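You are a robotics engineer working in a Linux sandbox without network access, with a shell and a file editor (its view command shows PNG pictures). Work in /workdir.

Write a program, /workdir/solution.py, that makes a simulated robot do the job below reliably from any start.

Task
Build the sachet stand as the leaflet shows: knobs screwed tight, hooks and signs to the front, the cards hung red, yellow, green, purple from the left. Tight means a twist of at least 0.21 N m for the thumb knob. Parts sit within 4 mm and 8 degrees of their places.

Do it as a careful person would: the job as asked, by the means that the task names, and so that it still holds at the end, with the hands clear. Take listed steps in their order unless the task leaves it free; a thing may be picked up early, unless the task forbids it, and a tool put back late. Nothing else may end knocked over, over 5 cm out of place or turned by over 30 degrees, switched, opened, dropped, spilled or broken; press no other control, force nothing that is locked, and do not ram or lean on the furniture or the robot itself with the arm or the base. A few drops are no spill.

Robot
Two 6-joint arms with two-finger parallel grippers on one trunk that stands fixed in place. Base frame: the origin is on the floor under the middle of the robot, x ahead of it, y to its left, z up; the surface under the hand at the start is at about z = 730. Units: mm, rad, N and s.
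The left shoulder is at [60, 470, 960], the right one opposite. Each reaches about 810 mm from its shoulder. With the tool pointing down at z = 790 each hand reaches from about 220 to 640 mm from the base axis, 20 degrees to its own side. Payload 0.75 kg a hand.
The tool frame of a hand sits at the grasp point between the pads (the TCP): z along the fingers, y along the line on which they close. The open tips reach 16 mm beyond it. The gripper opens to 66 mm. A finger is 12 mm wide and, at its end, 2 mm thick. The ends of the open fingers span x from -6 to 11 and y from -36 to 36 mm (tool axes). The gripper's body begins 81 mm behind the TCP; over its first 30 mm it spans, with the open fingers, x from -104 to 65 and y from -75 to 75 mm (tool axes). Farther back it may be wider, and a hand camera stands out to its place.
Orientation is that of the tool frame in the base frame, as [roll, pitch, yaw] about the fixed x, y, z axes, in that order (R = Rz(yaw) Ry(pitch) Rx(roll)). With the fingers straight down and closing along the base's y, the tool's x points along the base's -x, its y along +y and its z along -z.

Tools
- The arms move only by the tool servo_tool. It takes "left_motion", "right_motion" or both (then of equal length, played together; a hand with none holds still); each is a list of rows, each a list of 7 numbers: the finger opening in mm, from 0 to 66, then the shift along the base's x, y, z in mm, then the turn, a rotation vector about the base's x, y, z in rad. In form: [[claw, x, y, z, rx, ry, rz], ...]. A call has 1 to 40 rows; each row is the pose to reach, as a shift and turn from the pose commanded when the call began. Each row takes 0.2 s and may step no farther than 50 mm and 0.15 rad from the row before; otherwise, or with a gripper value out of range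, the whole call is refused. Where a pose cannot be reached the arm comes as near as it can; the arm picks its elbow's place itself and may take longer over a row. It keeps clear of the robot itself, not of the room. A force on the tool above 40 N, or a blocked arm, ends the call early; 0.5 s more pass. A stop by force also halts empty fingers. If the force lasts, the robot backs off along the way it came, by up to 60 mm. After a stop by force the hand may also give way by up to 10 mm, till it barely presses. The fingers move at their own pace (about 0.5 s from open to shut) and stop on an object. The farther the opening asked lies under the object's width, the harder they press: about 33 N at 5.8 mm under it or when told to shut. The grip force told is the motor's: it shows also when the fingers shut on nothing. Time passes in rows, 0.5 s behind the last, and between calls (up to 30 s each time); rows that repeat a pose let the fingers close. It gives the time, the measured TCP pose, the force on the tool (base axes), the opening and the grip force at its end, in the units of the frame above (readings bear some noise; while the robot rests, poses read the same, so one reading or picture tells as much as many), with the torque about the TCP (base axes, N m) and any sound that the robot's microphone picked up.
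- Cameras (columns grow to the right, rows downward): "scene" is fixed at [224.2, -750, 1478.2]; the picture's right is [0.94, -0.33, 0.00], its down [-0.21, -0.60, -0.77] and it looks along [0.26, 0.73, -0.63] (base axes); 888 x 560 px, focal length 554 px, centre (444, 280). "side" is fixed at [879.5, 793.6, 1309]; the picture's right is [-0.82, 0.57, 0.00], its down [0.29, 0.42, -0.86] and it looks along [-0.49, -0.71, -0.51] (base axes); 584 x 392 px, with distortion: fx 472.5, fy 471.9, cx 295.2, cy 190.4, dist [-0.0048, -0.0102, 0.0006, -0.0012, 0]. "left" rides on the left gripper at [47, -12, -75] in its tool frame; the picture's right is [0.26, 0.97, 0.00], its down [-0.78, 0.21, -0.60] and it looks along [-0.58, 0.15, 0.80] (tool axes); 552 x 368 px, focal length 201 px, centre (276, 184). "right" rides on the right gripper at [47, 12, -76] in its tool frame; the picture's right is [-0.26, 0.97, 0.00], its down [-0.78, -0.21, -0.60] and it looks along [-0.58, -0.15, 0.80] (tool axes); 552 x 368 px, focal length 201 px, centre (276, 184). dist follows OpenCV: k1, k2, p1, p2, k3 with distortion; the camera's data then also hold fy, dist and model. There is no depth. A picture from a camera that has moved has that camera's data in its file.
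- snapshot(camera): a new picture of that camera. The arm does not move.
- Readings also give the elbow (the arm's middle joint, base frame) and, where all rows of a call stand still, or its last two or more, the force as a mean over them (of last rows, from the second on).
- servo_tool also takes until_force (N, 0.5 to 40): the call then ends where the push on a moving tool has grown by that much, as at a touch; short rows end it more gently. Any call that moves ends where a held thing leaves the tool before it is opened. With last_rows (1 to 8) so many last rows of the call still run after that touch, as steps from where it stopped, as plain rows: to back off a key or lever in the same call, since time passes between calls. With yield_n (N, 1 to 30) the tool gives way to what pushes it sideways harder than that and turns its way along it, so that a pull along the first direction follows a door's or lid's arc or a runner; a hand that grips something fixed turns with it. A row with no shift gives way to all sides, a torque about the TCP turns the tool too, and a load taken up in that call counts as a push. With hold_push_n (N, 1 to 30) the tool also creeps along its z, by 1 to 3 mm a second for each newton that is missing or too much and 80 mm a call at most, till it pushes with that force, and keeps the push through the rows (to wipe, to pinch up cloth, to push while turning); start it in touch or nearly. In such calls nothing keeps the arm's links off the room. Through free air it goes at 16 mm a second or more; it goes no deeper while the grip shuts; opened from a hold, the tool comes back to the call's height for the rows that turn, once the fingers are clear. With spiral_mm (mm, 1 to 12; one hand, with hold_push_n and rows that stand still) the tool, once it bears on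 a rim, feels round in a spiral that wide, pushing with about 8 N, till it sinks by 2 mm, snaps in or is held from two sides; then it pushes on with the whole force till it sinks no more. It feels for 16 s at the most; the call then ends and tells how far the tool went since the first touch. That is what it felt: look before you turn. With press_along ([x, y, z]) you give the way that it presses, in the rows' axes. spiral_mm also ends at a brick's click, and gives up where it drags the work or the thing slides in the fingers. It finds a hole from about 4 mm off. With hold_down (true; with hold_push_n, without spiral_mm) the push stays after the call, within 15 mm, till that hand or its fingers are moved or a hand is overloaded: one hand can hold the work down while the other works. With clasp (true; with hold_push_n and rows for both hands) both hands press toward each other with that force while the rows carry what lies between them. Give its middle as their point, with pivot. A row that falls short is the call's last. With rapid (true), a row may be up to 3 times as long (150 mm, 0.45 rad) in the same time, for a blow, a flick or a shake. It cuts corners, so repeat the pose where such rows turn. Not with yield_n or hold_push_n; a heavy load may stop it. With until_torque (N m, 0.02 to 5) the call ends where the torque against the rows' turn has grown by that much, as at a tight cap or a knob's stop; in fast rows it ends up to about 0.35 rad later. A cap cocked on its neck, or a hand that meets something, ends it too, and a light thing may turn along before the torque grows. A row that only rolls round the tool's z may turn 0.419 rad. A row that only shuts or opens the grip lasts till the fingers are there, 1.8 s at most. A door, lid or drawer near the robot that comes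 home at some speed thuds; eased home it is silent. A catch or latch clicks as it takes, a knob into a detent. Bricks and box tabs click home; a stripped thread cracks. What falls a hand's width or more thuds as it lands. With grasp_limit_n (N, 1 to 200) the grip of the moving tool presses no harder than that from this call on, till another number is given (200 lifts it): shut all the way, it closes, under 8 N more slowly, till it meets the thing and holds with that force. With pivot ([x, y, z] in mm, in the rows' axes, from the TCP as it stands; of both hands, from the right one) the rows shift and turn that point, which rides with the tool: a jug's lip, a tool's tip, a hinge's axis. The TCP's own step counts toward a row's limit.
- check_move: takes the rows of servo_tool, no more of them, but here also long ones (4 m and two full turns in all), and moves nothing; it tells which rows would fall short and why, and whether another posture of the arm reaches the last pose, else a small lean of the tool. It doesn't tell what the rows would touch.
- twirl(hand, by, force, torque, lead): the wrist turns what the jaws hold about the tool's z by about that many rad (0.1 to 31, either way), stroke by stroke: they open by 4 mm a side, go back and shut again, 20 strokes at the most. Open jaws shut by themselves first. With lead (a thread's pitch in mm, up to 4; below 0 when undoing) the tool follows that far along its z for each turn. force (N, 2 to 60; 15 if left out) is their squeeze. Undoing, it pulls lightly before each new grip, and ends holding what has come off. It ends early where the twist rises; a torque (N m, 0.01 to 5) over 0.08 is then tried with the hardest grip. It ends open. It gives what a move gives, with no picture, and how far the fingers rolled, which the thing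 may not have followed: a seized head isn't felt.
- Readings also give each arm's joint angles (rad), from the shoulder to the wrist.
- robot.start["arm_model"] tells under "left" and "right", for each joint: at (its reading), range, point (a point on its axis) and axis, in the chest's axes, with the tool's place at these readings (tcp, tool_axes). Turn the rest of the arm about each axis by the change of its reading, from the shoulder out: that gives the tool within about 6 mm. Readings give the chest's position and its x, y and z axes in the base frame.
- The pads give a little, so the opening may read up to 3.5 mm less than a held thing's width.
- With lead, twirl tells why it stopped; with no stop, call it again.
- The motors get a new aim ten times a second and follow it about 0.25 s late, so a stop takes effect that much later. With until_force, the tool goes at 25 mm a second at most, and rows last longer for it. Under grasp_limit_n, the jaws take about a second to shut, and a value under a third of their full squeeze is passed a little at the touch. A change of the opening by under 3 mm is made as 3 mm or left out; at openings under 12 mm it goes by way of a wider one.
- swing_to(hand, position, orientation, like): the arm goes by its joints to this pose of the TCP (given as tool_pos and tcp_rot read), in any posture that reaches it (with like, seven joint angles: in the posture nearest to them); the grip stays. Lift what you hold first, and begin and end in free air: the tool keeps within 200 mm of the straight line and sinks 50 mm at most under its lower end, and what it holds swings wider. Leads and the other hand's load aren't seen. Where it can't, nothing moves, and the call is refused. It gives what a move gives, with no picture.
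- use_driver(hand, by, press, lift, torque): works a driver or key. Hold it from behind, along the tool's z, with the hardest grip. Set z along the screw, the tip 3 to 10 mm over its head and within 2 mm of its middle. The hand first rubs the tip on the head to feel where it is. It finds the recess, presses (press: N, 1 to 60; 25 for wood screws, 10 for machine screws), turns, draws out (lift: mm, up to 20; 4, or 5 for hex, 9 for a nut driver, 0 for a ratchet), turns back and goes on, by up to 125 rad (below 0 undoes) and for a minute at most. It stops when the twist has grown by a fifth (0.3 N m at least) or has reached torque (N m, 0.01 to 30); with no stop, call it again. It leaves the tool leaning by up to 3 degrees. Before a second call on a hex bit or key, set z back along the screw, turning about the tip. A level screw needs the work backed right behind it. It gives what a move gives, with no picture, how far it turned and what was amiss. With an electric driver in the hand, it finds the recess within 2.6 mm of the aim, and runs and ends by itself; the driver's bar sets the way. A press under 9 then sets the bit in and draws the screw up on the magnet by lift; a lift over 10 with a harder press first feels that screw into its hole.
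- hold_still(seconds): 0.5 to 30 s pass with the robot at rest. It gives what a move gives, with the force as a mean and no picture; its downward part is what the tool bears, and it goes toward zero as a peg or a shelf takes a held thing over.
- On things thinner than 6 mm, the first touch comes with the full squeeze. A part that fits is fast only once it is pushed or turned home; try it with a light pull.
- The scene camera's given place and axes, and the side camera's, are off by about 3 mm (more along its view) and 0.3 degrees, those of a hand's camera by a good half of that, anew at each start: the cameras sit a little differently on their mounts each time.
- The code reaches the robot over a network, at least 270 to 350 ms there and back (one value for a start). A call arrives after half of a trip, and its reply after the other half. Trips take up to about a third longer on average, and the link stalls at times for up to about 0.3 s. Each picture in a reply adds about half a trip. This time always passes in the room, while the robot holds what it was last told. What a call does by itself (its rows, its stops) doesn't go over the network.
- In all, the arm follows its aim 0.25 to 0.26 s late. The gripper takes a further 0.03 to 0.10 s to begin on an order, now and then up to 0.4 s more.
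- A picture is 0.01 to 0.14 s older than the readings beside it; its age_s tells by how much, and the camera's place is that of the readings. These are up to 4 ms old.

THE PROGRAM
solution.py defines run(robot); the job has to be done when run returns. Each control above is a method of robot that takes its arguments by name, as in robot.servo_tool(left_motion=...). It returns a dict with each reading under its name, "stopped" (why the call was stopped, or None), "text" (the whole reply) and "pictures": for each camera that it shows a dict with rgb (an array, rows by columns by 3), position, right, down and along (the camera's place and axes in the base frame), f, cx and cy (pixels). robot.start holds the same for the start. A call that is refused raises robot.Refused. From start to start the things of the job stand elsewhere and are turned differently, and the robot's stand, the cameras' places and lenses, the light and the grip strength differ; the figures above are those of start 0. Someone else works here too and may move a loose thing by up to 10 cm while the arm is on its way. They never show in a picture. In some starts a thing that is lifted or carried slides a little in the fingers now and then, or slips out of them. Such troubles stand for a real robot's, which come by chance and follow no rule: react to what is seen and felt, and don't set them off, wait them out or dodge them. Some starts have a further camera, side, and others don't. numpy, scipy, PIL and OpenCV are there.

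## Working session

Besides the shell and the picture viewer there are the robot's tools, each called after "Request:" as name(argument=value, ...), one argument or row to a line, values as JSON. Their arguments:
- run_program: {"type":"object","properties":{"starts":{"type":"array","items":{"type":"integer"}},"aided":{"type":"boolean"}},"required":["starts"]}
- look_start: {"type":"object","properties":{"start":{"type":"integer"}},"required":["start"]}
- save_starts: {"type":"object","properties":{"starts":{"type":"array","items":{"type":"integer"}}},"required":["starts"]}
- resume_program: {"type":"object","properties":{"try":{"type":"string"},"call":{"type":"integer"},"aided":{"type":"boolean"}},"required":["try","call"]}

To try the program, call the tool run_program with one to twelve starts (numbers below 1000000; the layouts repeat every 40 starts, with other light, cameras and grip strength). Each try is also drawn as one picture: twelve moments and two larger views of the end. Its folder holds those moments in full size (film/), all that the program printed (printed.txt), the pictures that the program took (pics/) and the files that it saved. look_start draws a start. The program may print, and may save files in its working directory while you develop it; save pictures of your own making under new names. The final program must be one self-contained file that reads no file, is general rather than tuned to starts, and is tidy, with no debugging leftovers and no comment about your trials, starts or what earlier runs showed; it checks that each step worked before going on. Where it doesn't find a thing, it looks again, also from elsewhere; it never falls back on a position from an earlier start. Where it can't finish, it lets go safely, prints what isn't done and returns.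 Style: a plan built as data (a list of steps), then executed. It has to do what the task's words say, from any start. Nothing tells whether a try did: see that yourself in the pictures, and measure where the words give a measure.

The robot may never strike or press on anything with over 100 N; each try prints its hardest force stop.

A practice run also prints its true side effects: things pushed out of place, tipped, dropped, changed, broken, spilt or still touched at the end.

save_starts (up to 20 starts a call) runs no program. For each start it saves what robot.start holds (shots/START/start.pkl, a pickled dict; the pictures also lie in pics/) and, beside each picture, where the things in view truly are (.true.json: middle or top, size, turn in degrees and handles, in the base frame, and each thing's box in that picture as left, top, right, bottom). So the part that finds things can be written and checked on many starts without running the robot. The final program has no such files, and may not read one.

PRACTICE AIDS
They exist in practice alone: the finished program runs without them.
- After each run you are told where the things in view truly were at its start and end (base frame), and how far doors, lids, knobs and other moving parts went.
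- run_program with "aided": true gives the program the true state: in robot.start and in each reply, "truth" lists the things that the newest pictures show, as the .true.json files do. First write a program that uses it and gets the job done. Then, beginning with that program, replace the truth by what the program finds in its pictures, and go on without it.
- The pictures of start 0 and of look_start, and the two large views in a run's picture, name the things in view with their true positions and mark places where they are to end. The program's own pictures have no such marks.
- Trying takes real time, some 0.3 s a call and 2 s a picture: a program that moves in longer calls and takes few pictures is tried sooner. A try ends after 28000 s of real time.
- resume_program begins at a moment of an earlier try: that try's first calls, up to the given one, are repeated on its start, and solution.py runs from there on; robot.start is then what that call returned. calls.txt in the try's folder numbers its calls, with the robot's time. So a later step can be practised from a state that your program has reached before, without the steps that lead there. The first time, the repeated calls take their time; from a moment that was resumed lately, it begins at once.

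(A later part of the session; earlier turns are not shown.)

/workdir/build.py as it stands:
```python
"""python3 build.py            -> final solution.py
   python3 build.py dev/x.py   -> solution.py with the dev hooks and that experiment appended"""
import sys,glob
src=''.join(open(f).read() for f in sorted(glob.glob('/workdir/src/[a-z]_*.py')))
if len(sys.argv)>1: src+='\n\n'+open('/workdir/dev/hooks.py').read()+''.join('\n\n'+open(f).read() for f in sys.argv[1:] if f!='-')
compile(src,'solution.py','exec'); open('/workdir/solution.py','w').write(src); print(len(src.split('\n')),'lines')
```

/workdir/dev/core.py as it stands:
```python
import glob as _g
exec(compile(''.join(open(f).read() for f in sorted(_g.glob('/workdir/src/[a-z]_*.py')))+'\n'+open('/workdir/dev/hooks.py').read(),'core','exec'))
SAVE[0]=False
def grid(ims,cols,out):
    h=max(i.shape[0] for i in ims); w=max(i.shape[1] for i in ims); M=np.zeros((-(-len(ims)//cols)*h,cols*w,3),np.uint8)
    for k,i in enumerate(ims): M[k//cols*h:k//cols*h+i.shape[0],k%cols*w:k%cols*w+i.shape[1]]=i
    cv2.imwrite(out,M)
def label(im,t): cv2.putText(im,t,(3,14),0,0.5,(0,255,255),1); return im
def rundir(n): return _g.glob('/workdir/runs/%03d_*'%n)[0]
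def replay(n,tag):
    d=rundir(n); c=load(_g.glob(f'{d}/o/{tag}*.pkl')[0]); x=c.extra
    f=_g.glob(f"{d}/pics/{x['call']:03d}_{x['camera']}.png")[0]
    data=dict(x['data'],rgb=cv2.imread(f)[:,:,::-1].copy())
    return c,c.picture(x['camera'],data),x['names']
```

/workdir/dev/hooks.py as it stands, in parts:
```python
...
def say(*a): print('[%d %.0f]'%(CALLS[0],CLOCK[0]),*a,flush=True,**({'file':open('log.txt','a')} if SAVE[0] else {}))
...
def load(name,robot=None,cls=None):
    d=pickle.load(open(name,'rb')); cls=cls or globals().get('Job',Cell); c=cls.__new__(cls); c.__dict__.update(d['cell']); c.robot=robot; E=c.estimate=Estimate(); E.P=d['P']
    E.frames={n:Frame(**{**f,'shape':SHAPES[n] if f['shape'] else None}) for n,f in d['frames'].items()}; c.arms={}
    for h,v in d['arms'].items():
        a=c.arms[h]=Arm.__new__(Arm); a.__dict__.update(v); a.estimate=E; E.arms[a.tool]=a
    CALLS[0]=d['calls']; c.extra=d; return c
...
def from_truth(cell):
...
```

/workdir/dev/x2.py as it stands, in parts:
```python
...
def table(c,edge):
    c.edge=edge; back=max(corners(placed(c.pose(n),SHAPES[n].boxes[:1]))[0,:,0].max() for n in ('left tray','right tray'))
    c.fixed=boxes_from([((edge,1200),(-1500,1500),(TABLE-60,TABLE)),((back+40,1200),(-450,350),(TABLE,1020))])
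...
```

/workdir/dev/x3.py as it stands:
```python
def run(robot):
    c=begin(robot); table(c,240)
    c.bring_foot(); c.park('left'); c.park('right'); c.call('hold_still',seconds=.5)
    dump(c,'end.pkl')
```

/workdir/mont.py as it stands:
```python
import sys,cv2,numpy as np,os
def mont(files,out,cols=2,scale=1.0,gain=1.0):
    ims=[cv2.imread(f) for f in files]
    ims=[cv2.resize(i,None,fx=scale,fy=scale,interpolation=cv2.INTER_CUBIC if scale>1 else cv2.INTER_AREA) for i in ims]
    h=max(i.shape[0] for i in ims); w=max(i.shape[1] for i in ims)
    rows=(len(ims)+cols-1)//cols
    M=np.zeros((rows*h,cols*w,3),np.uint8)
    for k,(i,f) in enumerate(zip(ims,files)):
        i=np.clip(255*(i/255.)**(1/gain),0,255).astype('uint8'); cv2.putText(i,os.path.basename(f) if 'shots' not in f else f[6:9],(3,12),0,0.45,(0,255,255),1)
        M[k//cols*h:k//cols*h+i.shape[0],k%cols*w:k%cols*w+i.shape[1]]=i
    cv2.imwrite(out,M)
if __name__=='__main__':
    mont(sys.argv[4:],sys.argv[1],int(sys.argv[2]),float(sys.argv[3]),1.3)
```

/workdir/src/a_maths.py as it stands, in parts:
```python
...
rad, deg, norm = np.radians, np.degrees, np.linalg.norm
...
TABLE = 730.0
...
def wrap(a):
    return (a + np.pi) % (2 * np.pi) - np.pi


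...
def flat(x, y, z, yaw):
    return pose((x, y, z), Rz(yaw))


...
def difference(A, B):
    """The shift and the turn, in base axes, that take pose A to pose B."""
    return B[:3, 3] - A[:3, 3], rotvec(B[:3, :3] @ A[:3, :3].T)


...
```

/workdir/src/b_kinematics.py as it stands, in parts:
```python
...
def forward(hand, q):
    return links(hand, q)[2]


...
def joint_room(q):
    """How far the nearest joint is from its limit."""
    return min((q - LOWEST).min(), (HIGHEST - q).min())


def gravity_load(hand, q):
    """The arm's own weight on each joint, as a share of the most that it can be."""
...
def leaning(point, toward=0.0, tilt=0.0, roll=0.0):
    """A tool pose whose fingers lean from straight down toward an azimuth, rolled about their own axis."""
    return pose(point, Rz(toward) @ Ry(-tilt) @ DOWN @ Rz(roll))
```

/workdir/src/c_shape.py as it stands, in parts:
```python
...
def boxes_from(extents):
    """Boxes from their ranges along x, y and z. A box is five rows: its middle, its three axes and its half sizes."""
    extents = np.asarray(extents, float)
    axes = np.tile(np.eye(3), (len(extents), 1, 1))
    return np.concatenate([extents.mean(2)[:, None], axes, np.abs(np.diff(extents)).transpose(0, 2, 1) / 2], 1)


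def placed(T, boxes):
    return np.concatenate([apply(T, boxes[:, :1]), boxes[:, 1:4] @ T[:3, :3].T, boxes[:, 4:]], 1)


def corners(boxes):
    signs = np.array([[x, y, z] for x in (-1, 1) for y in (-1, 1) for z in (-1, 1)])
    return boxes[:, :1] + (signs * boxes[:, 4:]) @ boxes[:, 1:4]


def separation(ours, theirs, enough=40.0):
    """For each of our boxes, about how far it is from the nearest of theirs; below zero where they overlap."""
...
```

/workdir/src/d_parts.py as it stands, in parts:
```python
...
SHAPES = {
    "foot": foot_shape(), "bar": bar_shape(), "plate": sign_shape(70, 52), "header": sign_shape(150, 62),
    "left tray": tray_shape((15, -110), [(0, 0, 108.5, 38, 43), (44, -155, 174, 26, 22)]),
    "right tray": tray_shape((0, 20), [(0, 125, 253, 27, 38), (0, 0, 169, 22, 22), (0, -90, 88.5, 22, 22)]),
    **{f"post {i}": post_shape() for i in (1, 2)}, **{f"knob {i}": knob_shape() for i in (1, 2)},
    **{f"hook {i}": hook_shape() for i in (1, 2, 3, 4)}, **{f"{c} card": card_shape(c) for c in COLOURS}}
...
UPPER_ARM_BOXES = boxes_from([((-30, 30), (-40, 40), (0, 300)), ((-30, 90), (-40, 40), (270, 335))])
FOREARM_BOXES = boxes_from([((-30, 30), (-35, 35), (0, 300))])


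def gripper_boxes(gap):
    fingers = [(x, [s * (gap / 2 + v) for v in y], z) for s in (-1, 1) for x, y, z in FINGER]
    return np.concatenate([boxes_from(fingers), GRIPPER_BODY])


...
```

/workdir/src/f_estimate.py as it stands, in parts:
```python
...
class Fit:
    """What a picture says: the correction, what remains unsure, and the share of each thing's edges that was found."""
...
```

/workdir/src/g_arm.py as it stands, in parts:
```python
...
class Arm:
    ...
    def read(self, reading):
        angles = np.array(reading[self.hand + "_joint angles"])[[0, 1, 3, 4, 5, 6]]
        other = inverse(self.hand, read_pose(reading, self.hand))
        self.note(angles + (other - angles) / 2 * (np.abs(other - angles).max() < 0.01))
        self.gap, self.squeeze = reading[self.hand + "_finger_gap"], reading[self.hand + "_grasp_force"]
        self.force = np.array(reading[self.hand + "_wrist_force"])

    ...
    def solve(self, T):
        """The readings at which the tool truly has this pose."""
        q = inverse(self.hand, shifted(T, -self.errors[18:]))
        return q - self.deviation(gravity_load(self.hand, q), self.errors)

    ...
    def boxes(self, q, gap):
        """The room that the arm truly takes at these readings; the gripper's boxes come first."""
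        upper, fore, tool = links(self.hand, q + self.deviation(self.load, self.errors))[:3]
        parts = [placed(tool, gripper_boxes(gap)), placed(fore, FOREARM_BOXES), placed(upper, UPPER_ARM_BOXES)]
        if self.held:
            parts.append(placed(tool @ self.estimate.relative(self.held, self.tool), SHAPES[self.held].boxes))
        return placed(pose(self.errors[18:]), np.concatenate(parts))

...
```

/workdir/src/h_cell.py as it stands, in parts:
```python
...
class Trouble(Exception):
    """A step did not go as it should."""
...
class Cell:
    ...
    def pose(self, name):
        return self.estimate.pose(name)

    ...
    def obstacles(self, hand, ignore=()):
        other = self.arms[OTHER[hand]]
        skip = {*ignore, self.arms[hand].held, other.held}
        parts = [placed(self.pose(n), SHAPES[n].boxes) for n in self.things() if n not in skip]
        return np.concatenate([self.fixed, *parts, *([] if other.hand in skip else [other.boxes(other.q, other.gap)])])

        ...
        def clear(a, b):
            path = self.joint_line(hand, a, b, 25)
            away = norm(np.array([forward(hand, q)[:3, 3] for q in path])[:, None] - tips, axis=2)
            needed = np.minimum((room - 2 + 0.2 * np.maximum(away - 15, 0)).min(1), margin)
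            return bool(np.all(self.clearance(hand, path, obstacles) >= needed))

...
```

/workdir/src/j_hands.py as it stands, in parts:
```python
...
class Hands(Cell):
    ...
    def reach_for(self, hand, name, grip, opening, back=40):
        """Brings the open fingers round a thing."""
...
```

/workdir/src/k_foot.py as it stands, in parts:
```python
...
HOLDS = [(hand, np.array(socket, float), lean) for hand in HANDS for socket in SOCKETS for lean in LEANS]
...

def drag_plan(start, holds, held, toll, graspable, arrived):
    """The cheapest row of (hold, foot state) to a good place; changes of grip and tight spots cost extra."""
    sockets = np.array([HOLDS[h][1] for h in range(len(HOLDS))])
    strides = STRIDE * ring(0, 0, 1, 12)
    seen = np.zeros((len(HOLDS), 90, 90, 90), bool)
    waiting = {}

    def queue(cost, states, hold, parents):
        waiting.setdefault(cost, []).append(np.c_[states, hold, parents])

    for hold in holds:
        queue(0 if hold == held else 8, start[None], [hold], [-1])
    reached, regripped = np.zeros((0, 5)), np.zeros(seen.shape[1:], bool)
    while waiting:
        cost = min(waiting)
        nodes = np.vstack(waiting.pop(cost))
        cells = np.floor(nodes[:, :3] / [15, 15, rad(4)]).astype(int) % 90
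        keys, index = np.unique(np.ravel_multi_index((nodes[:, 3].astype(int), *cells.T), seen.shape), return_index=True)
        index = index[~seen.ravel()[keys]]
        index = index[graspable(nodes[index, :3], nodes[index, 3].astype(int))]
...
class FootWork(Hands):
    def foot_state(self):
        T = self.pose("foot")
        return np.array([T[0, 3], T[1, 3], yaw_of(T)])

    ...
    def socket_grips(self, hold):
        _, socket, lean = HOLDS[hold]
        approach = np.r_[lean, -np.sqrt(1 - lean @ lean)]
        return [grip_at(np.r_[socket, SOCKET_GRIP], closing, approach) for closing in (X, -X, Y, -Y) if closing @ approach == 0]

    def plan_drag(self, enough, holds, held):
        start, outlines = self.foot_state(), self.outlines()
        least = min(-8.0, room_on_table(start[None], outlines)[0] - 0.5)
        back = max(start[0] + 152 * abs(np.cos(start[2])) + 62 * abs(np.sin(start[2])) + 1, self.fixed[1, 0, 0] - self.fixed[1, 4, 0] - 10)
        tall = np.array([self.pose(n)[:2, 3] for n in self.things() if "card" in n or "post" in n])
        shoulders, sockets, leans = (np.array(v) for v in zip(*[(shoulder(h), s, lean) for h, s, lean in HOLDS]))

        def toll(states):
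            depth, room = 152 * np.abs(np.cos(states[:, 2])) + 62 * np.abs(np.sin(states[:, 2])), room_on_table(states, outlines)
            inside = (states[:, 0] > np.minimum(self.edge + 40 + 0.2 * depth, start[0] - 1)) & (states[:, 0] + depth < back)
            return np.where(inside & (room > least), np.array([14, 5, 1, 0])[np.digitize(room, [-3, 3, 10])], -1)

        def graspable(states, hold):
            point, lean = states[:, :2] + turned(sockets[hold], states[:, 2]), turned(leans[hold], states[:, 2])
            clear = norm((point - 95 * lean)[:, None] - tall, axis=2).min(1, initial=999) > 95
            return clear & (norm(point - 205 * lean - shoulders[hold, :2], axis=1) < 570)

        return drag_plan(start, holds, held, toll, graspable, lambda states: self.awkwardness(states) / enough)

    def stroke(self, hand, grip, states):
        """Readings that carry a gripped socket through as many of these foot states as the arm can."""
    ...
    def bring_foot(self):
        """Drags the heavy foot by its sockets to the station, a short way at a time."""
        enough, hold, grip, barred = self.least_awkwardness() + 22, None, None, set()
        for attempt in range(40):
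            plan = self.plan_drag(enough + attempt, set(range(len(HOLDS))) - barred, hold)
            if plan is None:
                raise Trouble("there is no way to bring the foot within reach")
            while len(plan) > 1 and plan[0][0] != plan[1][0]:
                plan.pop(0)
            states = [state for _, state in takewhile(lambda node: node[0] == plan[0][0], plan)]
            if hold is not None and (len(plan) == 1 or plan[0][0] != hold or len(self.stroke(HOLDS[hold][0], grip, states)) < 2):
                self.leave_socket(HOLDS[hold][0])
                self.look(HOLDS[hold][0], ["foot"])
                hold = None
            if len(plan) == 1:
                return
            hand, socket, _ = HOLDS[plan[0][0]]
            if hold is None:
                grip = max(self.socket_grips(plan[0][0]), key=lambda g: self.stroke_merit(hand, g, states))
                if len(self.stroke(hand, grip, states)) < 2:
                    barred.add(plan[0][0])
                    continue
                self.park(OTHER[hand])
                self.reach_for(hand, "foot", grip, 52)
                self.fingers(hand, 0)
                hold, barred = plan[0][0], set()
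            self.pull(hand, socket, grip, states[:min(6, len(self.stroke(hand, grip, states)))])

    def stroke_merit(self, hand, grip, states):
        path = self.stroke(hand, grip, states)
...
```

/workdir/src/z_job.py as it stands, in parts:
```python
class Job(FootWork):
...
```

View /workdir/runs/013_start17/film.png

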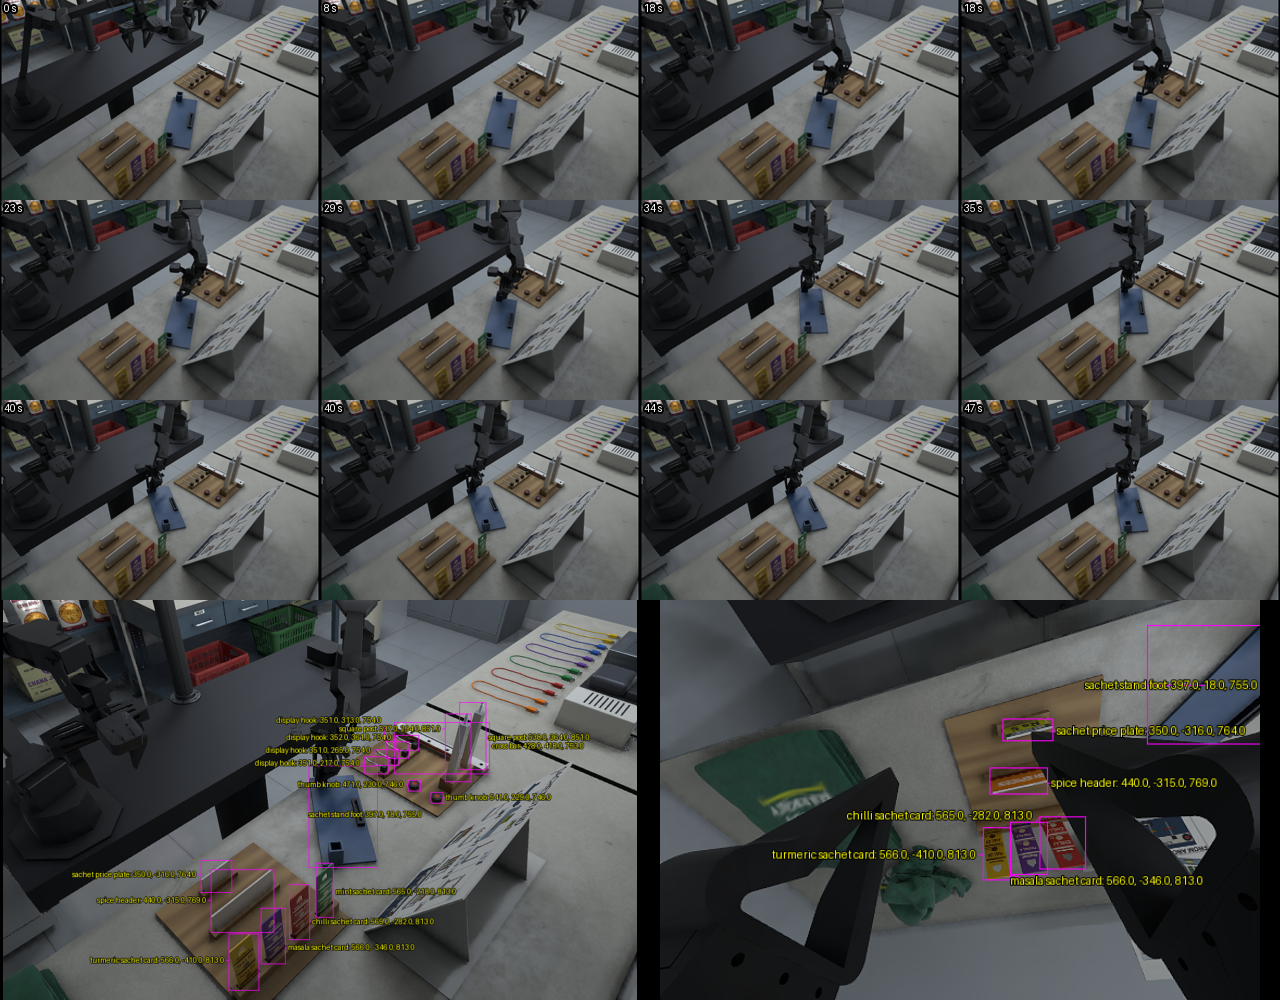

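```bash
cd /workdir; ls runs/013_start17/pics | head; python3 mont.py v/a.png 2 1 runs/013_start17/pics/000_scene.png runs/013_start17/pics/000_side.png; cat runs/013_start17/pics/000_scene.json; cat runs/013_start17/pics/000_side.json
```

```text
000_left.json
000_left.png
000_right.json
000_right.png
000_scene.json
000_scene.png
000_side.json
000_side.png
007_left.json
007_left.png
{"position": [886.9, -569.8, 1503.4], "right": [0.7272, 0.6864, 0.0], "down": [0.4654, -0.493, -0.7351], "along": [-0.5046, 0.5346, -0.6779], "f": 613.3, "cx": 444.0, "cy": 280.0, "age_s": 0.046}{"position": [73.1, 1226.0, 1137.1], "right": [-0.9541, -0.2995, 0.0], "down": [-0.0669, 0.2131, -0.9747], "along": [0.292, -0.93, -0.2233], "f": 533.8, "cx": 295.2, "cy": 190.4, "fy": 533.2, "dist": [-0.0048, -0.0102, 0.0006, -0.0012, 0], "model": "radial", "age_s": 0.048}
```

View /workdir/v/a.png

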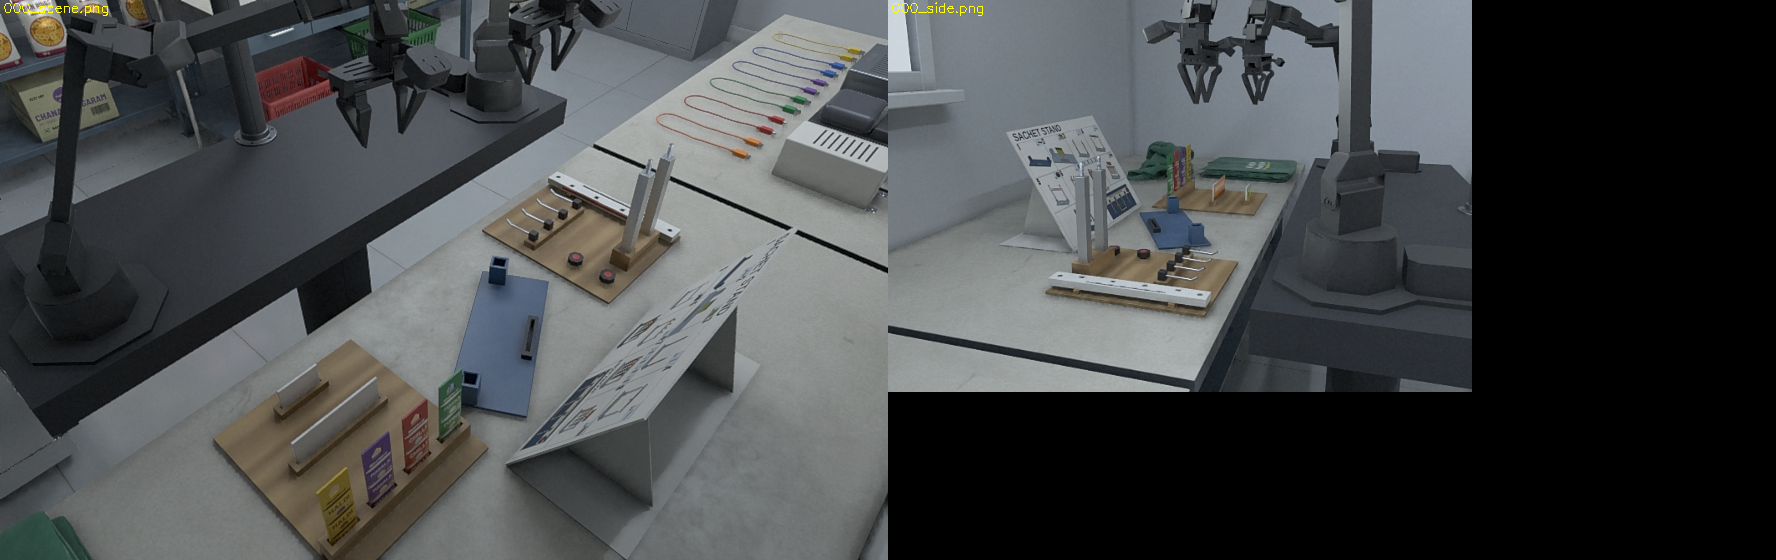

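```bash
cd /workdir; cat > /tmp/t.py <<'EOF'
import json,numpy as np
d='runs/013_start17/pics/000_%s.json'
def ray(c,u,v):
    j=json.load(open(d%c)); return np.array(j['position']),np.array(j['along'])+(u-j['cx'])/j['f']*np.array(j['right'])+(v-j['cy'])/j['f']*np.array(j['down'])
def tri(a,b):
    t=np.linalg.lstsq(np.c_[a[1],-b[1]],b[0]-a[0],rcond=None)[0]; return a[0]+t[0]*a[1],b[0]+t[1]*b[1]
print(tri(ray('scene',567,100),ray('side',363,308)))
print(tri(ray('scene',567,121),ray('side',362,352)))
for z in (820,833,850):
  for uv in ((36,410),(0,235),(257,138),(300,250)):
    p,r=ray('scene',*uv); print(z,uv,p+r*(z-p[2])/r[2])
EOF
python3 /tmp/t.py
cat > dev/x4.py <<'EOF'
def run(robot):
    c=Job(robot); h='left'; a=c.arms[h]
    def ok(T):
        s,w=difference(a.command,T)
        r=robot.check_move(left_motion=[[66.,*map(float,s),*map(float,w)]])
        return r['text']
    say(ok(leaning((300,100,800))))
    say(ok(leaning((150,100,800))))
    for z in (760,800,850,900,950):
      for roll in (0,90,180):
        lo,hi=60,330
        for _ in range(7):
            m=(lo+hi)/2; t=ok(leaning((m,100,z),0,0,rad(roll)))
            if 'body' in t: lo=m
            else: hi=m
        T=leaning((hi,100,z),0,0,rad(roll)); B=corners(placed(T,gripper_boxes(66))).reshape(-1,3)
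        say(z,roll,hi,[(zz,B[B[:,2]<zz,0].min(initial=999).round()) for zz in (830,860,890)])
EOF
python3 build.py dev/x2.py dev/x4.py
```

```text
(array([176.96423349, 601.05974292, 841.04178279]), array([178.87546345, 601.76495128, 840.23987468]))
(array([178.71914004, 612.05275169, 783.53514089]), array([176.80822856, 611.3311976 , 784.23041062]))
820 (36, 410) [ 157.59280351 -591.54692031  820.        ]
820 (0, 235) [-279.77465618 -488.91280962  820.        ]
820 (257, 138) [-235.8392805    21.74201788  820.        ]
820 (300, 250) [ 143.70616021 -146.57338515  820.        ]
833 (36, 410) [ 171.46607474 -591.13323877  833.        ]
833 (0, 235) [-257.58154741 -490.45148898  833.        ]
833 (257, 138) [-214.48193393   10.48938951  833.        ]
833 (300, 250) [ 157.84359058 -154.62422798  833.        ]
850 (36, 410) [ 189.6080448 -590.5922706  850.       ]
850 (0, 235) [-228.5597898  -492.46360814  850.        ]
850 (257, 138) [-186.55309611   -4.22558606  850.        ]
850 (300, 250) [ 176.33099953 -165.15225323  850.        ]
1507 lines
```

Request:
run_program(
  starts=[17],
  aided=true,
)

```text
start 17: the program ran to its end; ended at 46 s after 107 calls; force stops 0; side effects: none; picture: runs/014_start17/film.png
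truly, at the start (base frame, mm): sachet stand foot middle [488.0, -6.0, 755.0], turned 120.0 degrees; sachet price plate middle [350.0, -316.0, 764.0], turned -90.0 degrees; cross bar middle [428.0, 418.0, 753.0], turned -1.0 degrees; square post middle [538.0, 364.0, 851.0], turned -91.0 degrees; square post middle [537.0, 294.0, 851.0], turned -91.0 degrees; display hook middle [352.0, 361.0, 754.0], turned -91.0 degrees; display hook middle [351.0, 313.0, 754.0], turned -91.0 degrees; display hook middle [351.0, 265.0, 754.0], turned -91.0 degrees; display hook middle [351.0, 217.0, 754.0], turned -91.0 degrees; spice header middle [440.0, -315.0, 769.0], turned -90.0 degrees; chilli sachet card middle [565.0, -282.0, 813.0], turned -90.0 degrees; turmeric sachet card middle [566.0, -410.0, 813.0], turned -90.0 degrees; mint sachet card middle [565.0, -218.0, 813.0], turned -90.0 degrees; masala sachet card middle [566.0, -346.0, 813.0], turned -90.0 degrees; thumb knob middle [541.0, 229.0, 746.0], turned -91.0 degrees; thumb knob middle [471.0, 230.0, 746.0], turned -91.0 degrees
truly, at the end (base frame, mm): sachet stand foot middle [488.0, -6.0, 755.0], turned 120.0 degrees; sachet price plate middle [350.0, -316.0, 764.0], turned -90.0 degrees; cross bar middle [428.0, 418.0, 753.0], turned -1.0 degrees; square post middle [538.0, 364.0, 851.0], turned -91.0 degrees; square post middle [537.0, 294.0, 851.0], turned -91.0 degrees; display hook middle [352.0, 361.0, 754.0], turned -91.0 degrees; display hook middle [351.0, 313.0, 754.0], turned -91.0 degrees; display hook middle [351.0, 265.0, 754.0], turned -91.0 degrees; display hook middle [351.0, 217.0, 754.0], turned -91.0 degrees; spice header middle [440.0, -315.0, 769.0], turned -90.0 degrees; chilli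 sachet card middle [565.0, -282.0, 813.0], turned -90.0 degrees; turmeric sachet card middle [566.0, -410.0, 813.0], turned -90.0 degrees; mint sachet card middle [565.0, -218.0, 813.0], turned -90.0 degrees; masala sachet card middle [566.0, -346.0, 813.0], turned -90.0 degrees; thumb knob middle [541.0, 229.0, 746.0], turned -91.0 degrees; thumb knob middle [471.0, 230.0, 746.0], turned -91.0 degrees
```

```bash
cd /workdir; ./L 40
```

```text
/workdir/runs/014_start17
[0 0] every row is in reach
[0 0] left hand would fall short: row 1 (row 1: the arm would meet the robot's body; short by 64.0 mm and 0.0 rad; no clear posture reaches the last pose from here)
[0 0] 760 0 205.546875 [(830, np.float64(175.0)), (860, np.float64(140.0)), (890, np.float64(140.0))]
[0 0] 760 90 237.1875 [(830, np.float64(179.0)), (860, np.float64(162.0)), (890, np.float64(162.0))]
[0 0] 760 180 205.546875 [(830, np.float64(183.0)), (860, np.float64(101.0)), (890, np.float64(101.0))]
[0 0] 800 0 197.109375 [(830, np.float64(180.0)), (860, np.float64(166.0)), (890, np.float64(131.0))]
[0 0] 800 90 230.859375 [(830, np.float64(183.0)), (860, np.float64(174.0)), (890, np.float64(156.0))]
[0 0] 800 180 195.0 [(830, np.float64(179.0)), (860, np.float64(172.0)), (890, np.float64(172.0))]
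[0 0] 850 0 62.109375 [(830, np.float64(999.0)), (860, np.float64(50.0)), (890, np.float64(31.0))]
[0 0] 850 90 62.109375 [(830, np.float64(999.0)), (860, np.float64(21.0)), (890, np.float64(5.0))]
[0 0] 850 180 62.109375 [(830, np.float64(999.0)), (860, np.float64(53.0)), (890, np.float64(39.0))]
[0 0] 900 0 62.109375 [(830, np.float64(999.0)), (860, np.float64(999.0)), (890, np.float64(53.0))]
[0 0] 900 90 62.109375 [(830, np.float64(999.0)), (860, np.float64(999.0)), (890, np.float64(26.0))]
[0 0] 900 180 62.109375 [(830, np.float64(999.0)), (860, np.float64(999.0)), (890, np.float64(59.0))]
[0 0] 950 0 62.109375 [(830, np.float64(999.0)), (860, np.float64(999.0)), (890, np.float64(999.0))]
[0 0] 950 90 62.109375 [(830, np.float64(999.0)), (860, np.float64(999.0)), (890, np.float64(999.0))]
[0 0] 950 180 62.109375 [(830, np.float64(999.0)), (860, np.float64(999.0)), (890, np.float64(999.0))]
```

```bash
cd /workdir; ls /tmp/*.py | head -50; python3 - <<'EOF'
import pickle
L=pickle.load(open('dev/layouts.pkl','rb')); print(type(L), L[0].keys() if hasattr(L[0],'keys') else L[0])
EOF
grep -l plan_drag /tmp/*.py
```

```text
/tmp/a.py
/tmp/b.py
/tmp/c.py
/tmp/t.py
<class 'dict'> dict_keys(['L', 'R', 'F', 'bar', 'T'])
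/tmp/a.py
```

```bash
cd /workdir; cat /tmp/a.py; echo ------; cat /tmp/b.py | head -40; echo -----; cat /tmp/c.py | head -30
```

```text
exec(open('/workdir/dev/core.py').read()); exec(open('/workdir/dev/x2.py').read())
lay=pickle.load(open('dev/layouts.pkl','rb'))
class R: pass
for s in range(40):
    r=R(); r.start=pickle.load(open(f'shots/{s}/start.pkl','rb')); TRUTH.clear(); TRUTH.update(lay[s]['T']); c=Job(r)
    from_truth(c)
    front=min(corners(placed(c.pose(n),SHAPES[n].boxes[:1]))[0,:,0].min() for n in ('left tray','right tray')); table(c,min(front-25,292))
    e=c.least_awkwardness()+22; t=time.time(); p=c.plan_drag(e,set(range(20)),None); g=p[-1][1]
    from itertools import groupby
    print(s,'%d %d %d'%(g[0],g[1],deg(g[2])),'room %d'%room_on_table(np.array([x[1] for x in p]),c.outlines()).min(),'%.1fs'%(time.time()-t),p and [(k,len(list(v))-1) for k,v in groupby(x[0] for x in p)])
------
exec(open('/workdir/dev/base.py').read())
def things(n):
    T={}
    for c in ('scene','left','right','side'):
        f=f'/workdir/shots/{n}/pics/000_{c}.true.json'
        if os.path.exists(f):
            t2={}
            for t in json.load(open(f))['things']: t2.setdefault(t['name'],[]).append(t)
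            for k,v in t2.items():
                if len(v)>len(T.get(k,[])): T[k]=v
    return T
out={}
for n in range(40):
    T=things(n); f=T['sachet stand foot'][0]; P=T.get('square post',[]); H=T['spice header'][0]
    if len(P)<2: print(n,'posts',len(P)); continue
    L=flat(*np.mean([p['centre'][:2] for p in P],0),730,rad(P[0]['yaw'])); R=flat(*H['centre'][:2],730,rad(H['yaw']))
    lc=apply(L,np.c_[rectangle(15,-110,260,300),np.zeros(4)])[:,:2]; rc=apply(R,np.c_[rectangle(0,20,260,300),np.zeros(4)])[:,:2]
    b=T['cross bar'][0]
    out[n]=dict(L=L,R=R,F=flat(*f['centre'][:2],730,rad(f['yaw'])),bar=b,T=T)
    print('%2d foot %4d %4d y%4d | Lfront-right %4d %4d back-right %4d %4d | Rfront-left %4d %4d back-left %4d %4d| gap %d mid %d | bar %d %d %d y%d t%d'%(n,*f['centre'][:2],f['yaw'],*lc[1],*lc[2],*rc[0],*rc[3],lc[1,1]-rc[0,1],(lc[1,1]+rc[0,1])/2,*b['centre'],b['yaw'],b['tilt']))
pickle.dump(out,open('dev/layouts.pkl','wb'))
-----
exec(open('/workdir/dev/base.py').read())
log=pickle.load(open('runs/007_start33/log.pkl','rb'))
BOX=[((-22,22),(-75,75),(-100,-78)),((30,66),(-32,8),(-105,-72)),((-104,-55),(-23,23),(-128,-81)),((-32,32),(-28,28),(-200,-100)),((-60,0),(-15,15),(-140,-110))]
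ims=[]
S=[(k,r) for n,k,r in log if n=='snapshot' and k['camera']=='right'][-5:]
for k,r in S:
    d=r['pictures']['right']; pic=Picture('r',d,np.ones(3)*128); C=campose(d); T=rpose(k['state'],'left'); M=inv(C)@T
    # align on finger tips by eye: none
    K=4; c=pic.project(apply(M,[0,0,-90])); x0,y0=int(c[0]-75),int(c[1]-85)
    im=cv2.resize((255*(d['rgb'][y0:y0+170,x0:x0+150,::-1]/255.)**0.55).astype('uint8'),None,fx=K,fy=K,interpolation=cv2.INTER_CUBIC)
    for b in BOX+[((-3,9),(s*33,s*36),(0,16)) for s in (-1,1)]:
        P=np.array([(x,y,z) for x in b[0] for y in b[1] for z in b[2]],float); px=((pic.project(apply(M,P))-[x0,y0]+.5)*K).astype(int)
        for i in range(8):
            for j in (1,2,4):
                if not i&j: cv2.line(im,tuple(px[i]),tuple(px[i|j]),(0,255,0),1)
    ims.append(cv2.resize(im,None,fx=.7,fy=.7,interpolation=cv2.INTER_AREA)); print(inv(M)[:3,3])
grid(ims,5,'v/a.png')
```

```bash
cd /workdir; python3 - <<'EOF'
import re
p='src/d_parts.py'; s=open(p).read()
s=s.replace("FOREARM_BOXES = boxes_from([((-30, 30), (-35, 35), (0, 300))])\n","FOREARM_BOXES = boxes_from([((-30, 30), (-35, 35), (0, 300))])\nTRUNK_FRONT = 178.0\nTRUNK = boxes_from([((-260, TRUNK_FRONT), (-610, 610), (780, 834)), ((-240, -170), (-35, 35), (834, 1700))])\n")
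open(p,'w').write(s)
p='src/h_cell.py'; s=open(p).read()
s=s.replace("return np.concatenate([self.fixed, *parts,","return np.concatenate([TRUNK, self.fixed, *parts,")
open(p,'w').write(s)
p='src/k_foot.py'; s=open(p).read()
s=s.replace("""            return clear & (norm""","""            clear &= point[:, 0] > TRUNK_FRONT + 62 + 55 * norm(lean, axis=1) + 200 * np.maximum(lean[:, 0], 0)
            return clear & (norm""")
open(p,'w').write(s)
EOF
cat > dev/dry.py <<'EOF'
# kinematic dry run: no physics, no pictures
exec(open('/workdir/dev/core.py').read()); exec(open('/workdir/dev/x2.py').read())
lay=pickle.load(open('/workdir/dev/layouts.pkl','rb'))
class R:
    class Refused(Exception): pass
VERB=[False]; _say=say
def say(*a):
    if VERB[0]: _say(*a)
class Dry(Job):
    def call(s,control,**k): return {'stopped':None,'text':''}
    def follow(s,hand,path,free=True,**k):
        a=s.arms[hand]; s.rows+=len(path)+6; a.q=np.array(path[-1]); a.load=gravity_load(hand,a.q); a.command=forward(hand,a.q)
    def send(s,*a,**k): return None
    def regain_step(s,hand): s.arms[hand].in_step=True
    def fingers(s,hand,opening,**k):
        a=s.arms[hand]; a.opening=opening; a.gap=opening if opening else 31; return a.gap
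    def look(s,camera,names,*a,**k): return Fit(None,None,0,dict.fromkeys(names,1.0),dict.fromkeys(names,100))
def dry(n,cls=None):
    r=R(); r.start=pickle.load(open(f'/workdir/shots/{n}/start.pkl','rb')); TRUTH.clear(); TRUTH.update(lay[n]['T']); c=(cls or Dry)(r); c.rows=0
    from_truth(c)
    front=min(corners(placed(c.pose(n),SHAPES[n].boxes[:1]))[0,:,0].min() for n in ('left tray','right tray')); table(c,min(front-25,292))
    return c
EOF
cat > /tmp/a.py <<'EOF'
exec(open('/workdir/dev/dry.py').read())
for n in range(40):
    c=dry(n); t=time.time(); H=[]
    trace_=Dry.reach_for
    def rf(s,hand,name,grip,*a,**k): H.append(hand[0]); return Job.reach_for(s,hand,name,grip,*a,**k)
    Dry.reach_for=rf
    try: c.bring_foot(); r='ok'
    except Trouble as e: r=str(e)
    g=c.foot_state(); print(n,r,'edge %d'%c.edge,'%d %d %d'%(g[0],g[1],deg(g[2])),''.join(H),'rows',c.rows,'%.1fs'%(time.time()-t),flush=True)
EOF
python3 /tmp/a.py
```

```text
0 ok edge 241 321 8 -86 lllr rows 346 5.6s
1 ok edge 280 480 5 -55 lll rows 198 4.9s
2 ok edge 260 329 -9 -91 rrrl rows 279 4.0s
3 ok edge 240 306 -17 -90 rrrl rows 277 3.6s
4 ok edge 292 345 -169 -90 rr rows 198 3.3s
5 ok edge 244 481 -93 -36 l rows 83 3.7s
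6 ok edge 292 375 20 -91 lllr rows 336 4.7s
7 ok edge 292 369 -3 -85 lllr rows 301 4.3s
8 ok edge 246 454 -172 -150 r rows 86 4.8s
9 ok edge 254 324 -98 -88 rrrrr rows 477 9.1s
10 ok edge 248 312 -37 -92 rrr rows 250 3.9s
11 ok edge 206 285 -21 -94 rr rows 169 2.6s
12 ok edge 255 478 -25 -48 lrl rows 291 2.6s
13 ok edge 239 316 -40 -85 llrlr rows 443 2.7s
14 ok edge 238 323 -25 -89 lllr rows 353 3.2s
15 ok edge 237 448 -86 -36 l rows 71 8.0s
16 ok edge 292 366 -24 -88 lllr rows 309 4.0s
17 ok edge 250 328 -4 -95 lrlrl rows 512 2.8s
18 ok edge 292 368 -42 -84 rrrlr rows 450 4.9s
19 ok edge 292 371 -20 -84 lr rows 270 1.3s
20 ok edge 245 324 28 -93 rrlrl rows 411 3.0s
21 ok edge 266 462 -77 -59 l rows 75 1.7s
22 ok edge 292 353 75 -90 lrlrl rows 508 3.0s
23 ok edge 292 359 -51 -88 rrrlr rows 459 5.8s
24 ok edge 200 265 -118 -88 l rows 93 0.1s
25 ok edge 271 344 0 -90 r rows 85 0.1s
26 ok edge 201 275 -8 -94 lrrrrl rows 565 11.5s
27 ok edge 290 359 -19 -89 rrlr rows 407 6.6s
28 ok edge 292 368 -6 -95 rrrl rows 331 5.9s
29 ok edge 212 281 0 -89 rl rows 204 0.3s
30 ok edge 287 357 -8 -90 lrrrlrl rows 570 7.3s
31 ok edge 292 354 -15 -88 rrlr rows 394 4.0s
32 ok edge 292 361 -179 -87 rrlr rows 328 3.4s
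33 ok edge 255 331 28 -89 lllr rows 364 4.2s
34 ok edge 292 360 -3 -86 lllr rows 327 4.0s
35 ok edge 292 365 -45 -87 rrrrlr rows 493 8.8s
36 ok edge 261 325 -30 -88 r rows 103 0.2s
37 ok edge 291 486 -11 -56 lll rows 278 5.5s
38 ok edge 287 356 -78 -90 rr rows 145 2.7s
39 ok edge 237 312 33 -89 rlrl rows 380 1.9s
```

```bash
cd /workdir; cat > /tmp/b.py <<'EOF'
exec(open('/workdir/dev/dry.py').read())
VERB[0]=True
c=dry(int(sys.argv[1])); c.bring_foot()
EOF
python3 /tmp/b.py 5 | grep -v pulled | head -20;  python3 /tmp/b.py 1 | grep -v pulled | head -24
```

```text
[0 0] foot (432.0 -127.0 730.0 | 0.0 0.0 -16.0) [(4, 5), (18, 14)]
[0 0] wanted [482.  -93.7] -36.48749143149374
[0 0] foot (482.0 -93.7 730.0 | 0.0 0.0 -36.5) [(18, 13)]
[0 0] foot (482.0 -93.7 730.0 | 0.0 0.0 -36.5) [(0, 0), (18, 13)]
[0 0] foot (482.0 -93.7 730.0 | 0.0 0.0 -36.5) [(0, 0), (18, 13)]
[0 0] foot (482.0 -93.7 730.0 | 0.0 0.0 -36.5) [(0, 0), (18, 13)]
[0 0] foot (482.0 -93.7 730.0 | 0.0 0.0 -36.5) [(0, 0), (18, 13)]
[0 0] foot (482.0 -93.7 730.0 | 0.0 0.0 -36.5) [(0, 0), (18, 13)]
[0 0] foot (482.0 -93.7 730.0 | 0.0 0.0 -36.5) [(0, 0), (18, 13)]
[0 0] foot (482.0 -93.7 730.0 | 0.0 0.0 -36.5) [(0, 0), (18, 13)]
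[0 0] foot (482.0 -93.7 730.0 | 0.0 0.0 -36.5) [(0, 0), (18, 13)]
[0 0] foot (482.0 -93.7 730.0 | 0.0 0.0 -36.5) [(0, 0), (18, 13)]
[0 0] foot (482.0 -93.7 730.0 | 0.0 0.0 -36.5) [(0, 0), (18, 12)]
[0 0] foot (482.0 -93.7 730.0 | 0.0 0.0 -36.5) [(0, 0), (18, 12)]
[0 0] foot (482.0 -93.7 730.0 | 0.0 0.0 -36.5) [(0, 0), (18, 12)]
[0 0] foot (482.0 -93.7 730.0 | 0.0 0.0 -36.5) [(0, 0), (18, 12)]
[0 0] foot (482.0 -93.7 730.0 | 0.0 0.0 -36.5) [(0, 0), (18, 12)]
[0 0] foot (482.0 -93.7 730.0 | 0.0 0.0 -36.5) [(0, 0), (18, 12)]
[0 0] foot (482.0 -93.7 730.0 | 0.0 0.0 -36.5) [(0, 0), (18, 12)]
[0 0] foot (482.0 -93.7 730.0 | 0.0 0.0 -36.5) [(0, 0), (18, 12)]
[0 0] foot (443.0 51.0 730.0 | 0.0 0.0 -21.0) [(0, 2), (6, 5), (0, 6), (18, 8)]
[0 0] wanted [406.67  81.96] -22.60031806673285
[0 0] foot (406.7 82.0 730.0 | 0.0 0.0 -22.6) [(6, 3), (0, 7), (18, 9)]
[0 0] wanted [357.6   59.82] -33.145462107135806
[0 0] foot (357.6 59.8 730.0 | 0.0 0.0 -33.1) [(0, 7), (18, 9)]
[0 0] wanted [448.43  24.62] -49.0547987669279
[0 0] foot (448.4 24.6 730.0 | 0.0 0.0 -49.1) [(0, 2), (18, 8)]
[0 0] wanted [480.41   5.26] -55.7661670416373
[0 0] foot (480.4 5.3 730.0 | 0.0 0.0 -55.8) [(18, 9)]
[0 0] foot (480.4 5.3 730.0 | 0.0 0.0 -55.8) [(0, 0), (18, 9)]
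[0 0] foot (480.4 5.3 730.0 | 0.0 0.0 -55.8) [(0, 0), (18, 9)]
[0 0] foot (480.4 5.3 730.0 | 0.0 0.0 -55.8) [(0, 0), (18, 9)]
[0 0] foot (480.4 5.3 730.0 | 0.0 0.0 -55.8) [(0, 0), (18, 9)]
[0 0] foot (480.4 5.3 730.0 | 0.0 0.0 -55.8) [(0, 0), (18, 9)]
[0 0] foot (480.4 5.3 730.0 | 0.0 0.0 -55.8) [(0, 0), (18, 9)]
[0 0] foot (480.4 5.3 730.0 | 0.0 0.0 -55.8) [(0, 0), (18, 8)]
[0 0] foot (480.4 5.3 730.0 | 0.0 0.0 -55.8) [(0, 0), (18, 8)]
[0 0] foot (480.4 5.3 730.0 | 0.0 0.0 -55.8) [(0, 0), (18, 8)]
[0 0] foot (480.4 5.3 730.0 | 0.0 0.0 -55.8) [(0, 0), (18, 8)]
[0 0] foot (480.4 5.3 730.0 | 0.0 0.0 -55.8) [(0, 0), (18, 8)]
[0 0] foot (480.4 5.3 730.0 | 0.0 0.0 -55.8) [(0, 0), (18, 8)]
[0 0] foot (480.4 5.3 730.0 | 0.0 0.0 -55.8) [(0, 0), (18, 8)]
[0 0] foot (480.4 5.3 730.0 | 0.0 0.0 -55.8) [(0, 0), (18, 8)]
[0 0] foot (480.4 5.3 730.0 | 0.0 0.0 -55.8) [(0, 0), (18, 8)]
```

```bash
cd /workdir; python3 - <<'EOF'
p='src/k_foot.py'; s=open(p).read()
s=s.replace("def drag_plan(start, holds, held,","def drag_plan(start, held,").replace("    for hold in holds:\n        queue(0","    for hold in range(len(HOLDS)):\n        queue(0")
s=s.replace("def plan_drag(self, enough, holds, held):","def plan_drag(self, enough, barred, held):").replace("drag_plan(start, holds, held, toll, graspable, lambda","drag_plan(start, held, toll, graspable, lambda")
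s=s.replace("""            return clear & (norm""","""            for bad, state in barred:
                clear &= (hold != bad) | (norm(states[:, :2] - state[:2], axis=1) + 150 * np.abs(wrap(states[:, 2] - state[2])) > 22)
            return clear & (norm""")
s=s.replace("None, None, set()\n        for attempt in range(40):\n            plan = self.plan_drag(enough + attempt, set(range(len(HOLDS))) - barred, hold)","None, None, []\n        for attempt in range(60):\n            plan = self.plan_drag(enough + attempt / 2, barred, hold)")
s=s.replace("""                if len(self.stroke(hand, grip, states)) < 2:
                    barred.add(plan[0][0])
                    continue""","""                feasible = len(self.stroke(hand, grip, states))
                if feasible < min(3, len(states)):
                    barred.append((plan[0][0], states[feasible]))
                    continue""")
s=s.replace("hold, barred = plan[0][0], set()","hold = plan[0][0]")
s=s.replace("""len(self.stroke(hand, grip, states)))])
""","""len(self.stroke(hand, grip, states)))])
        raise Trouble("the foot did not get within reach")
""")
open(p,'w').write(s)
EOF
cat >> /tmp/b.py <<'EOF'
EOF
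cat > /tmp/c.py <<'EOF'
exec(open('/workdir/dev/dry.py').read())
for n,st_ in ((5,(482,-93.7,-36.5)),(1,(480.4,5.3,-55.8))):
    c=dry(n); a=c.arms['right']
    for g in c.socket_grips(18):
        q=a.solve(flat(st_[0],st_[1],TABLE,rad(st_[2]))@g); B=a.boxes(q,46)
        print(n,q,joint_room(q),separation(B,c.obstacles('right',['foot','left'])).round(), separation(c.obstacles('right',['foot','left']),B).round())
EOF
python3 /tmp/c.py; python3 /tmp/a.py
```

```text
5 [0.47 1.01 0.95 0.23 0.84 2.56] 0.20781849537469643 [22. 32. 40. 40. 40. 22. 21. 16.  6. 16. -2. 13. 40. 29. 40. 40. 40.] [40. 40. 22. -2. 40. 40. 40. 40. 40. 40. 40. 40. 40. 40. 40. 40. 40. 40. 40. 40. 40. 40. 40. 40. 40. 40. 40. 40. 40. 40. 40. 40. 40. 40. 40. 40. 40. 40. 40. 40. 40. 40.]
5 [ 0.48  1.03  0.91  0.22  0.86 -0.57] 0.1924304365660532 [21. 20. 14.  8. 13. 21. 33. 40. 40. 40. -5. 40. -5. 22. 40. 40. 40.] [40. 40. 21. -5. 40. 40. 40. 40. 40. 40. 40. 40. 40. 40. 40. 40. 40. 40. 40. 40. 40. 40. 40. 40. 40. 40. 40. 40. 40. 40. 40. 40. 40. 40. 40. 40. 40. 40. 40. 40. 40. 40.]
1 [ 0.64  1.03  0.92 -0.02  0.81 -3.09] -0.038067189239944454 [22. 32. 40. 40. 40. 22. 32. 40. 33. 29.  2. 40. 40. 40. 40. 40. 40.] [40. 40. 22. 40. 40. 40. 40. 40. 34. 40. 40. 40. 40. 40. 40. 40. 40. 40. 40. 40. 40. 40. 40. 40. 40. 40. 40. 40. 40. 40. 40. 40. 40. 40. 40. 40. 40. 40.  2. 40. 40. 40.]
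1 [ 0.64  1.05  0.88 -0.02  0.83  0.05] 0.1756555840126357 [21. 33. 40. 31. 31. 21. 33. 40. 40. 40.  5. 40. 19. 40. 40. 40. 40.] [40. 40. 21. 19. 40. 40. 40. 40. 32. 40. 40. 40. 40. 40. 40. 40. 40. 40. 40. 40. 40. 40. 40. 40. 40. 40. 40. 40. 40. 40. 40. 40. 40. 40. 40. 40. 40. 40.  5. 40. 40. 40.]
0 ok edge 241 310 -1 -90 lllr rows 348 5.4s
1 ok edge 280 353 15 -86 llllrl rows 418 5.9s
2 ok edge 260 329 -9 -91 rrrl rows 279 3.8s
3 ok edge 240 306 -17 -90 rrrl rows 277 3.5s
4 ok edge 292 363 -180 -91 rr rows 200 3.2s
5 ok edge 244 310 -129 -88 llrr rows 316 1.0s
6 ok edge 292 369 18 -85 lllr rows 334 4.5s
7 ok edge 292 369 -3 -85 lllr rows 301 3.8s
8 ok edge 246 323 -39 -94 rrrrrl rows 443 4.1s
9 ok edge 254 324 -98 -88 rrrrr rows 477 7.7s
10 ok edge 248 312 -37 -92 rrr rows 260 3.5s
11 ok edge 206 269 -23 -90 rr rows 171 2.7s
12 ok edge 255 326 -43 -86 lrllrrl rows 611 4.6s
13 ok edge 239 301 -37 -89 llrlr rows 451 3.1s
14 ok edge 238 314 -3 -90 lllr rows 361 3.4s
15 ok edge 237 322 -99 -88 lllrlr rows 448 2.1s
16 ok edge 292 366 -24 -88 lllr rows 309 4.0s
17 ok edge 250 317 5 -91 lrlrl rows 514 2.8s
18 ok edge 292 368 -42 -84 rrrlr rows 450 5.1s
19 ok edge 292 357 -17 -89 lr rows 272 1.2s
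20 ok edge 245 324 28 -93 rrlrl rows 411 2.8s
21 ok edge 266 342 -46 -86 llr rows 219 0.3s
22 ok edge 292 360 29 -92 lrlrl rows 509 2.5s
23 ok edge 292 359 -51 -88 rrrlr rows 459 5.5s
24 ok edge 200 265 -118 -88 l rows 93 0.1s
25 ok edge 271 344 0 -90 r rows 85 0.1s
26 ok edge 201 275 -8 -94 lrrrrl rows 565 11.5s
27 ok edge 290 359 -19 -89 rrlr rows 407 6.5s
28 ok edge 292 360 -4 -90 rrrl rows 336 6.1s
29 ok edge 212 281 0 -89 rl rows 204 0.3s
30 ok edge 287 357 -8 -90 lrrrlrl rows 570 6.6s
31 ok edge 292 354 -15 -88 rrlr rows 394 3.6s
32 ok edge 292 361 -179 -87 rrlr rows 328 2.9s
33 ok edge 255 331 28 -89 lllr rows 364 3.6s
34 ok edge 292 360 -3 -86 lllr rows 327 4.2s
35 ok edge 292 365 -45 -87 rrrrlr rows 493 8.9s
36 ok edge 261 325 -30 -88 r rows 103 0.2s
37 ok edge 291 362 0 -88 llllrl rows 499 6.2s
38 ok edge 287 356 -78 -90 rr rows 145 2.6s
39 ok edge 237 312 33 -89 rlrl rows 380 1.8s
```

```bash
cd /workdir; sed -i 's/table(c,240)/table(c,250)/' dev/x3.py; python3 build.py dev/x2.py dev/x3.py
```

```text
1501 lines
```

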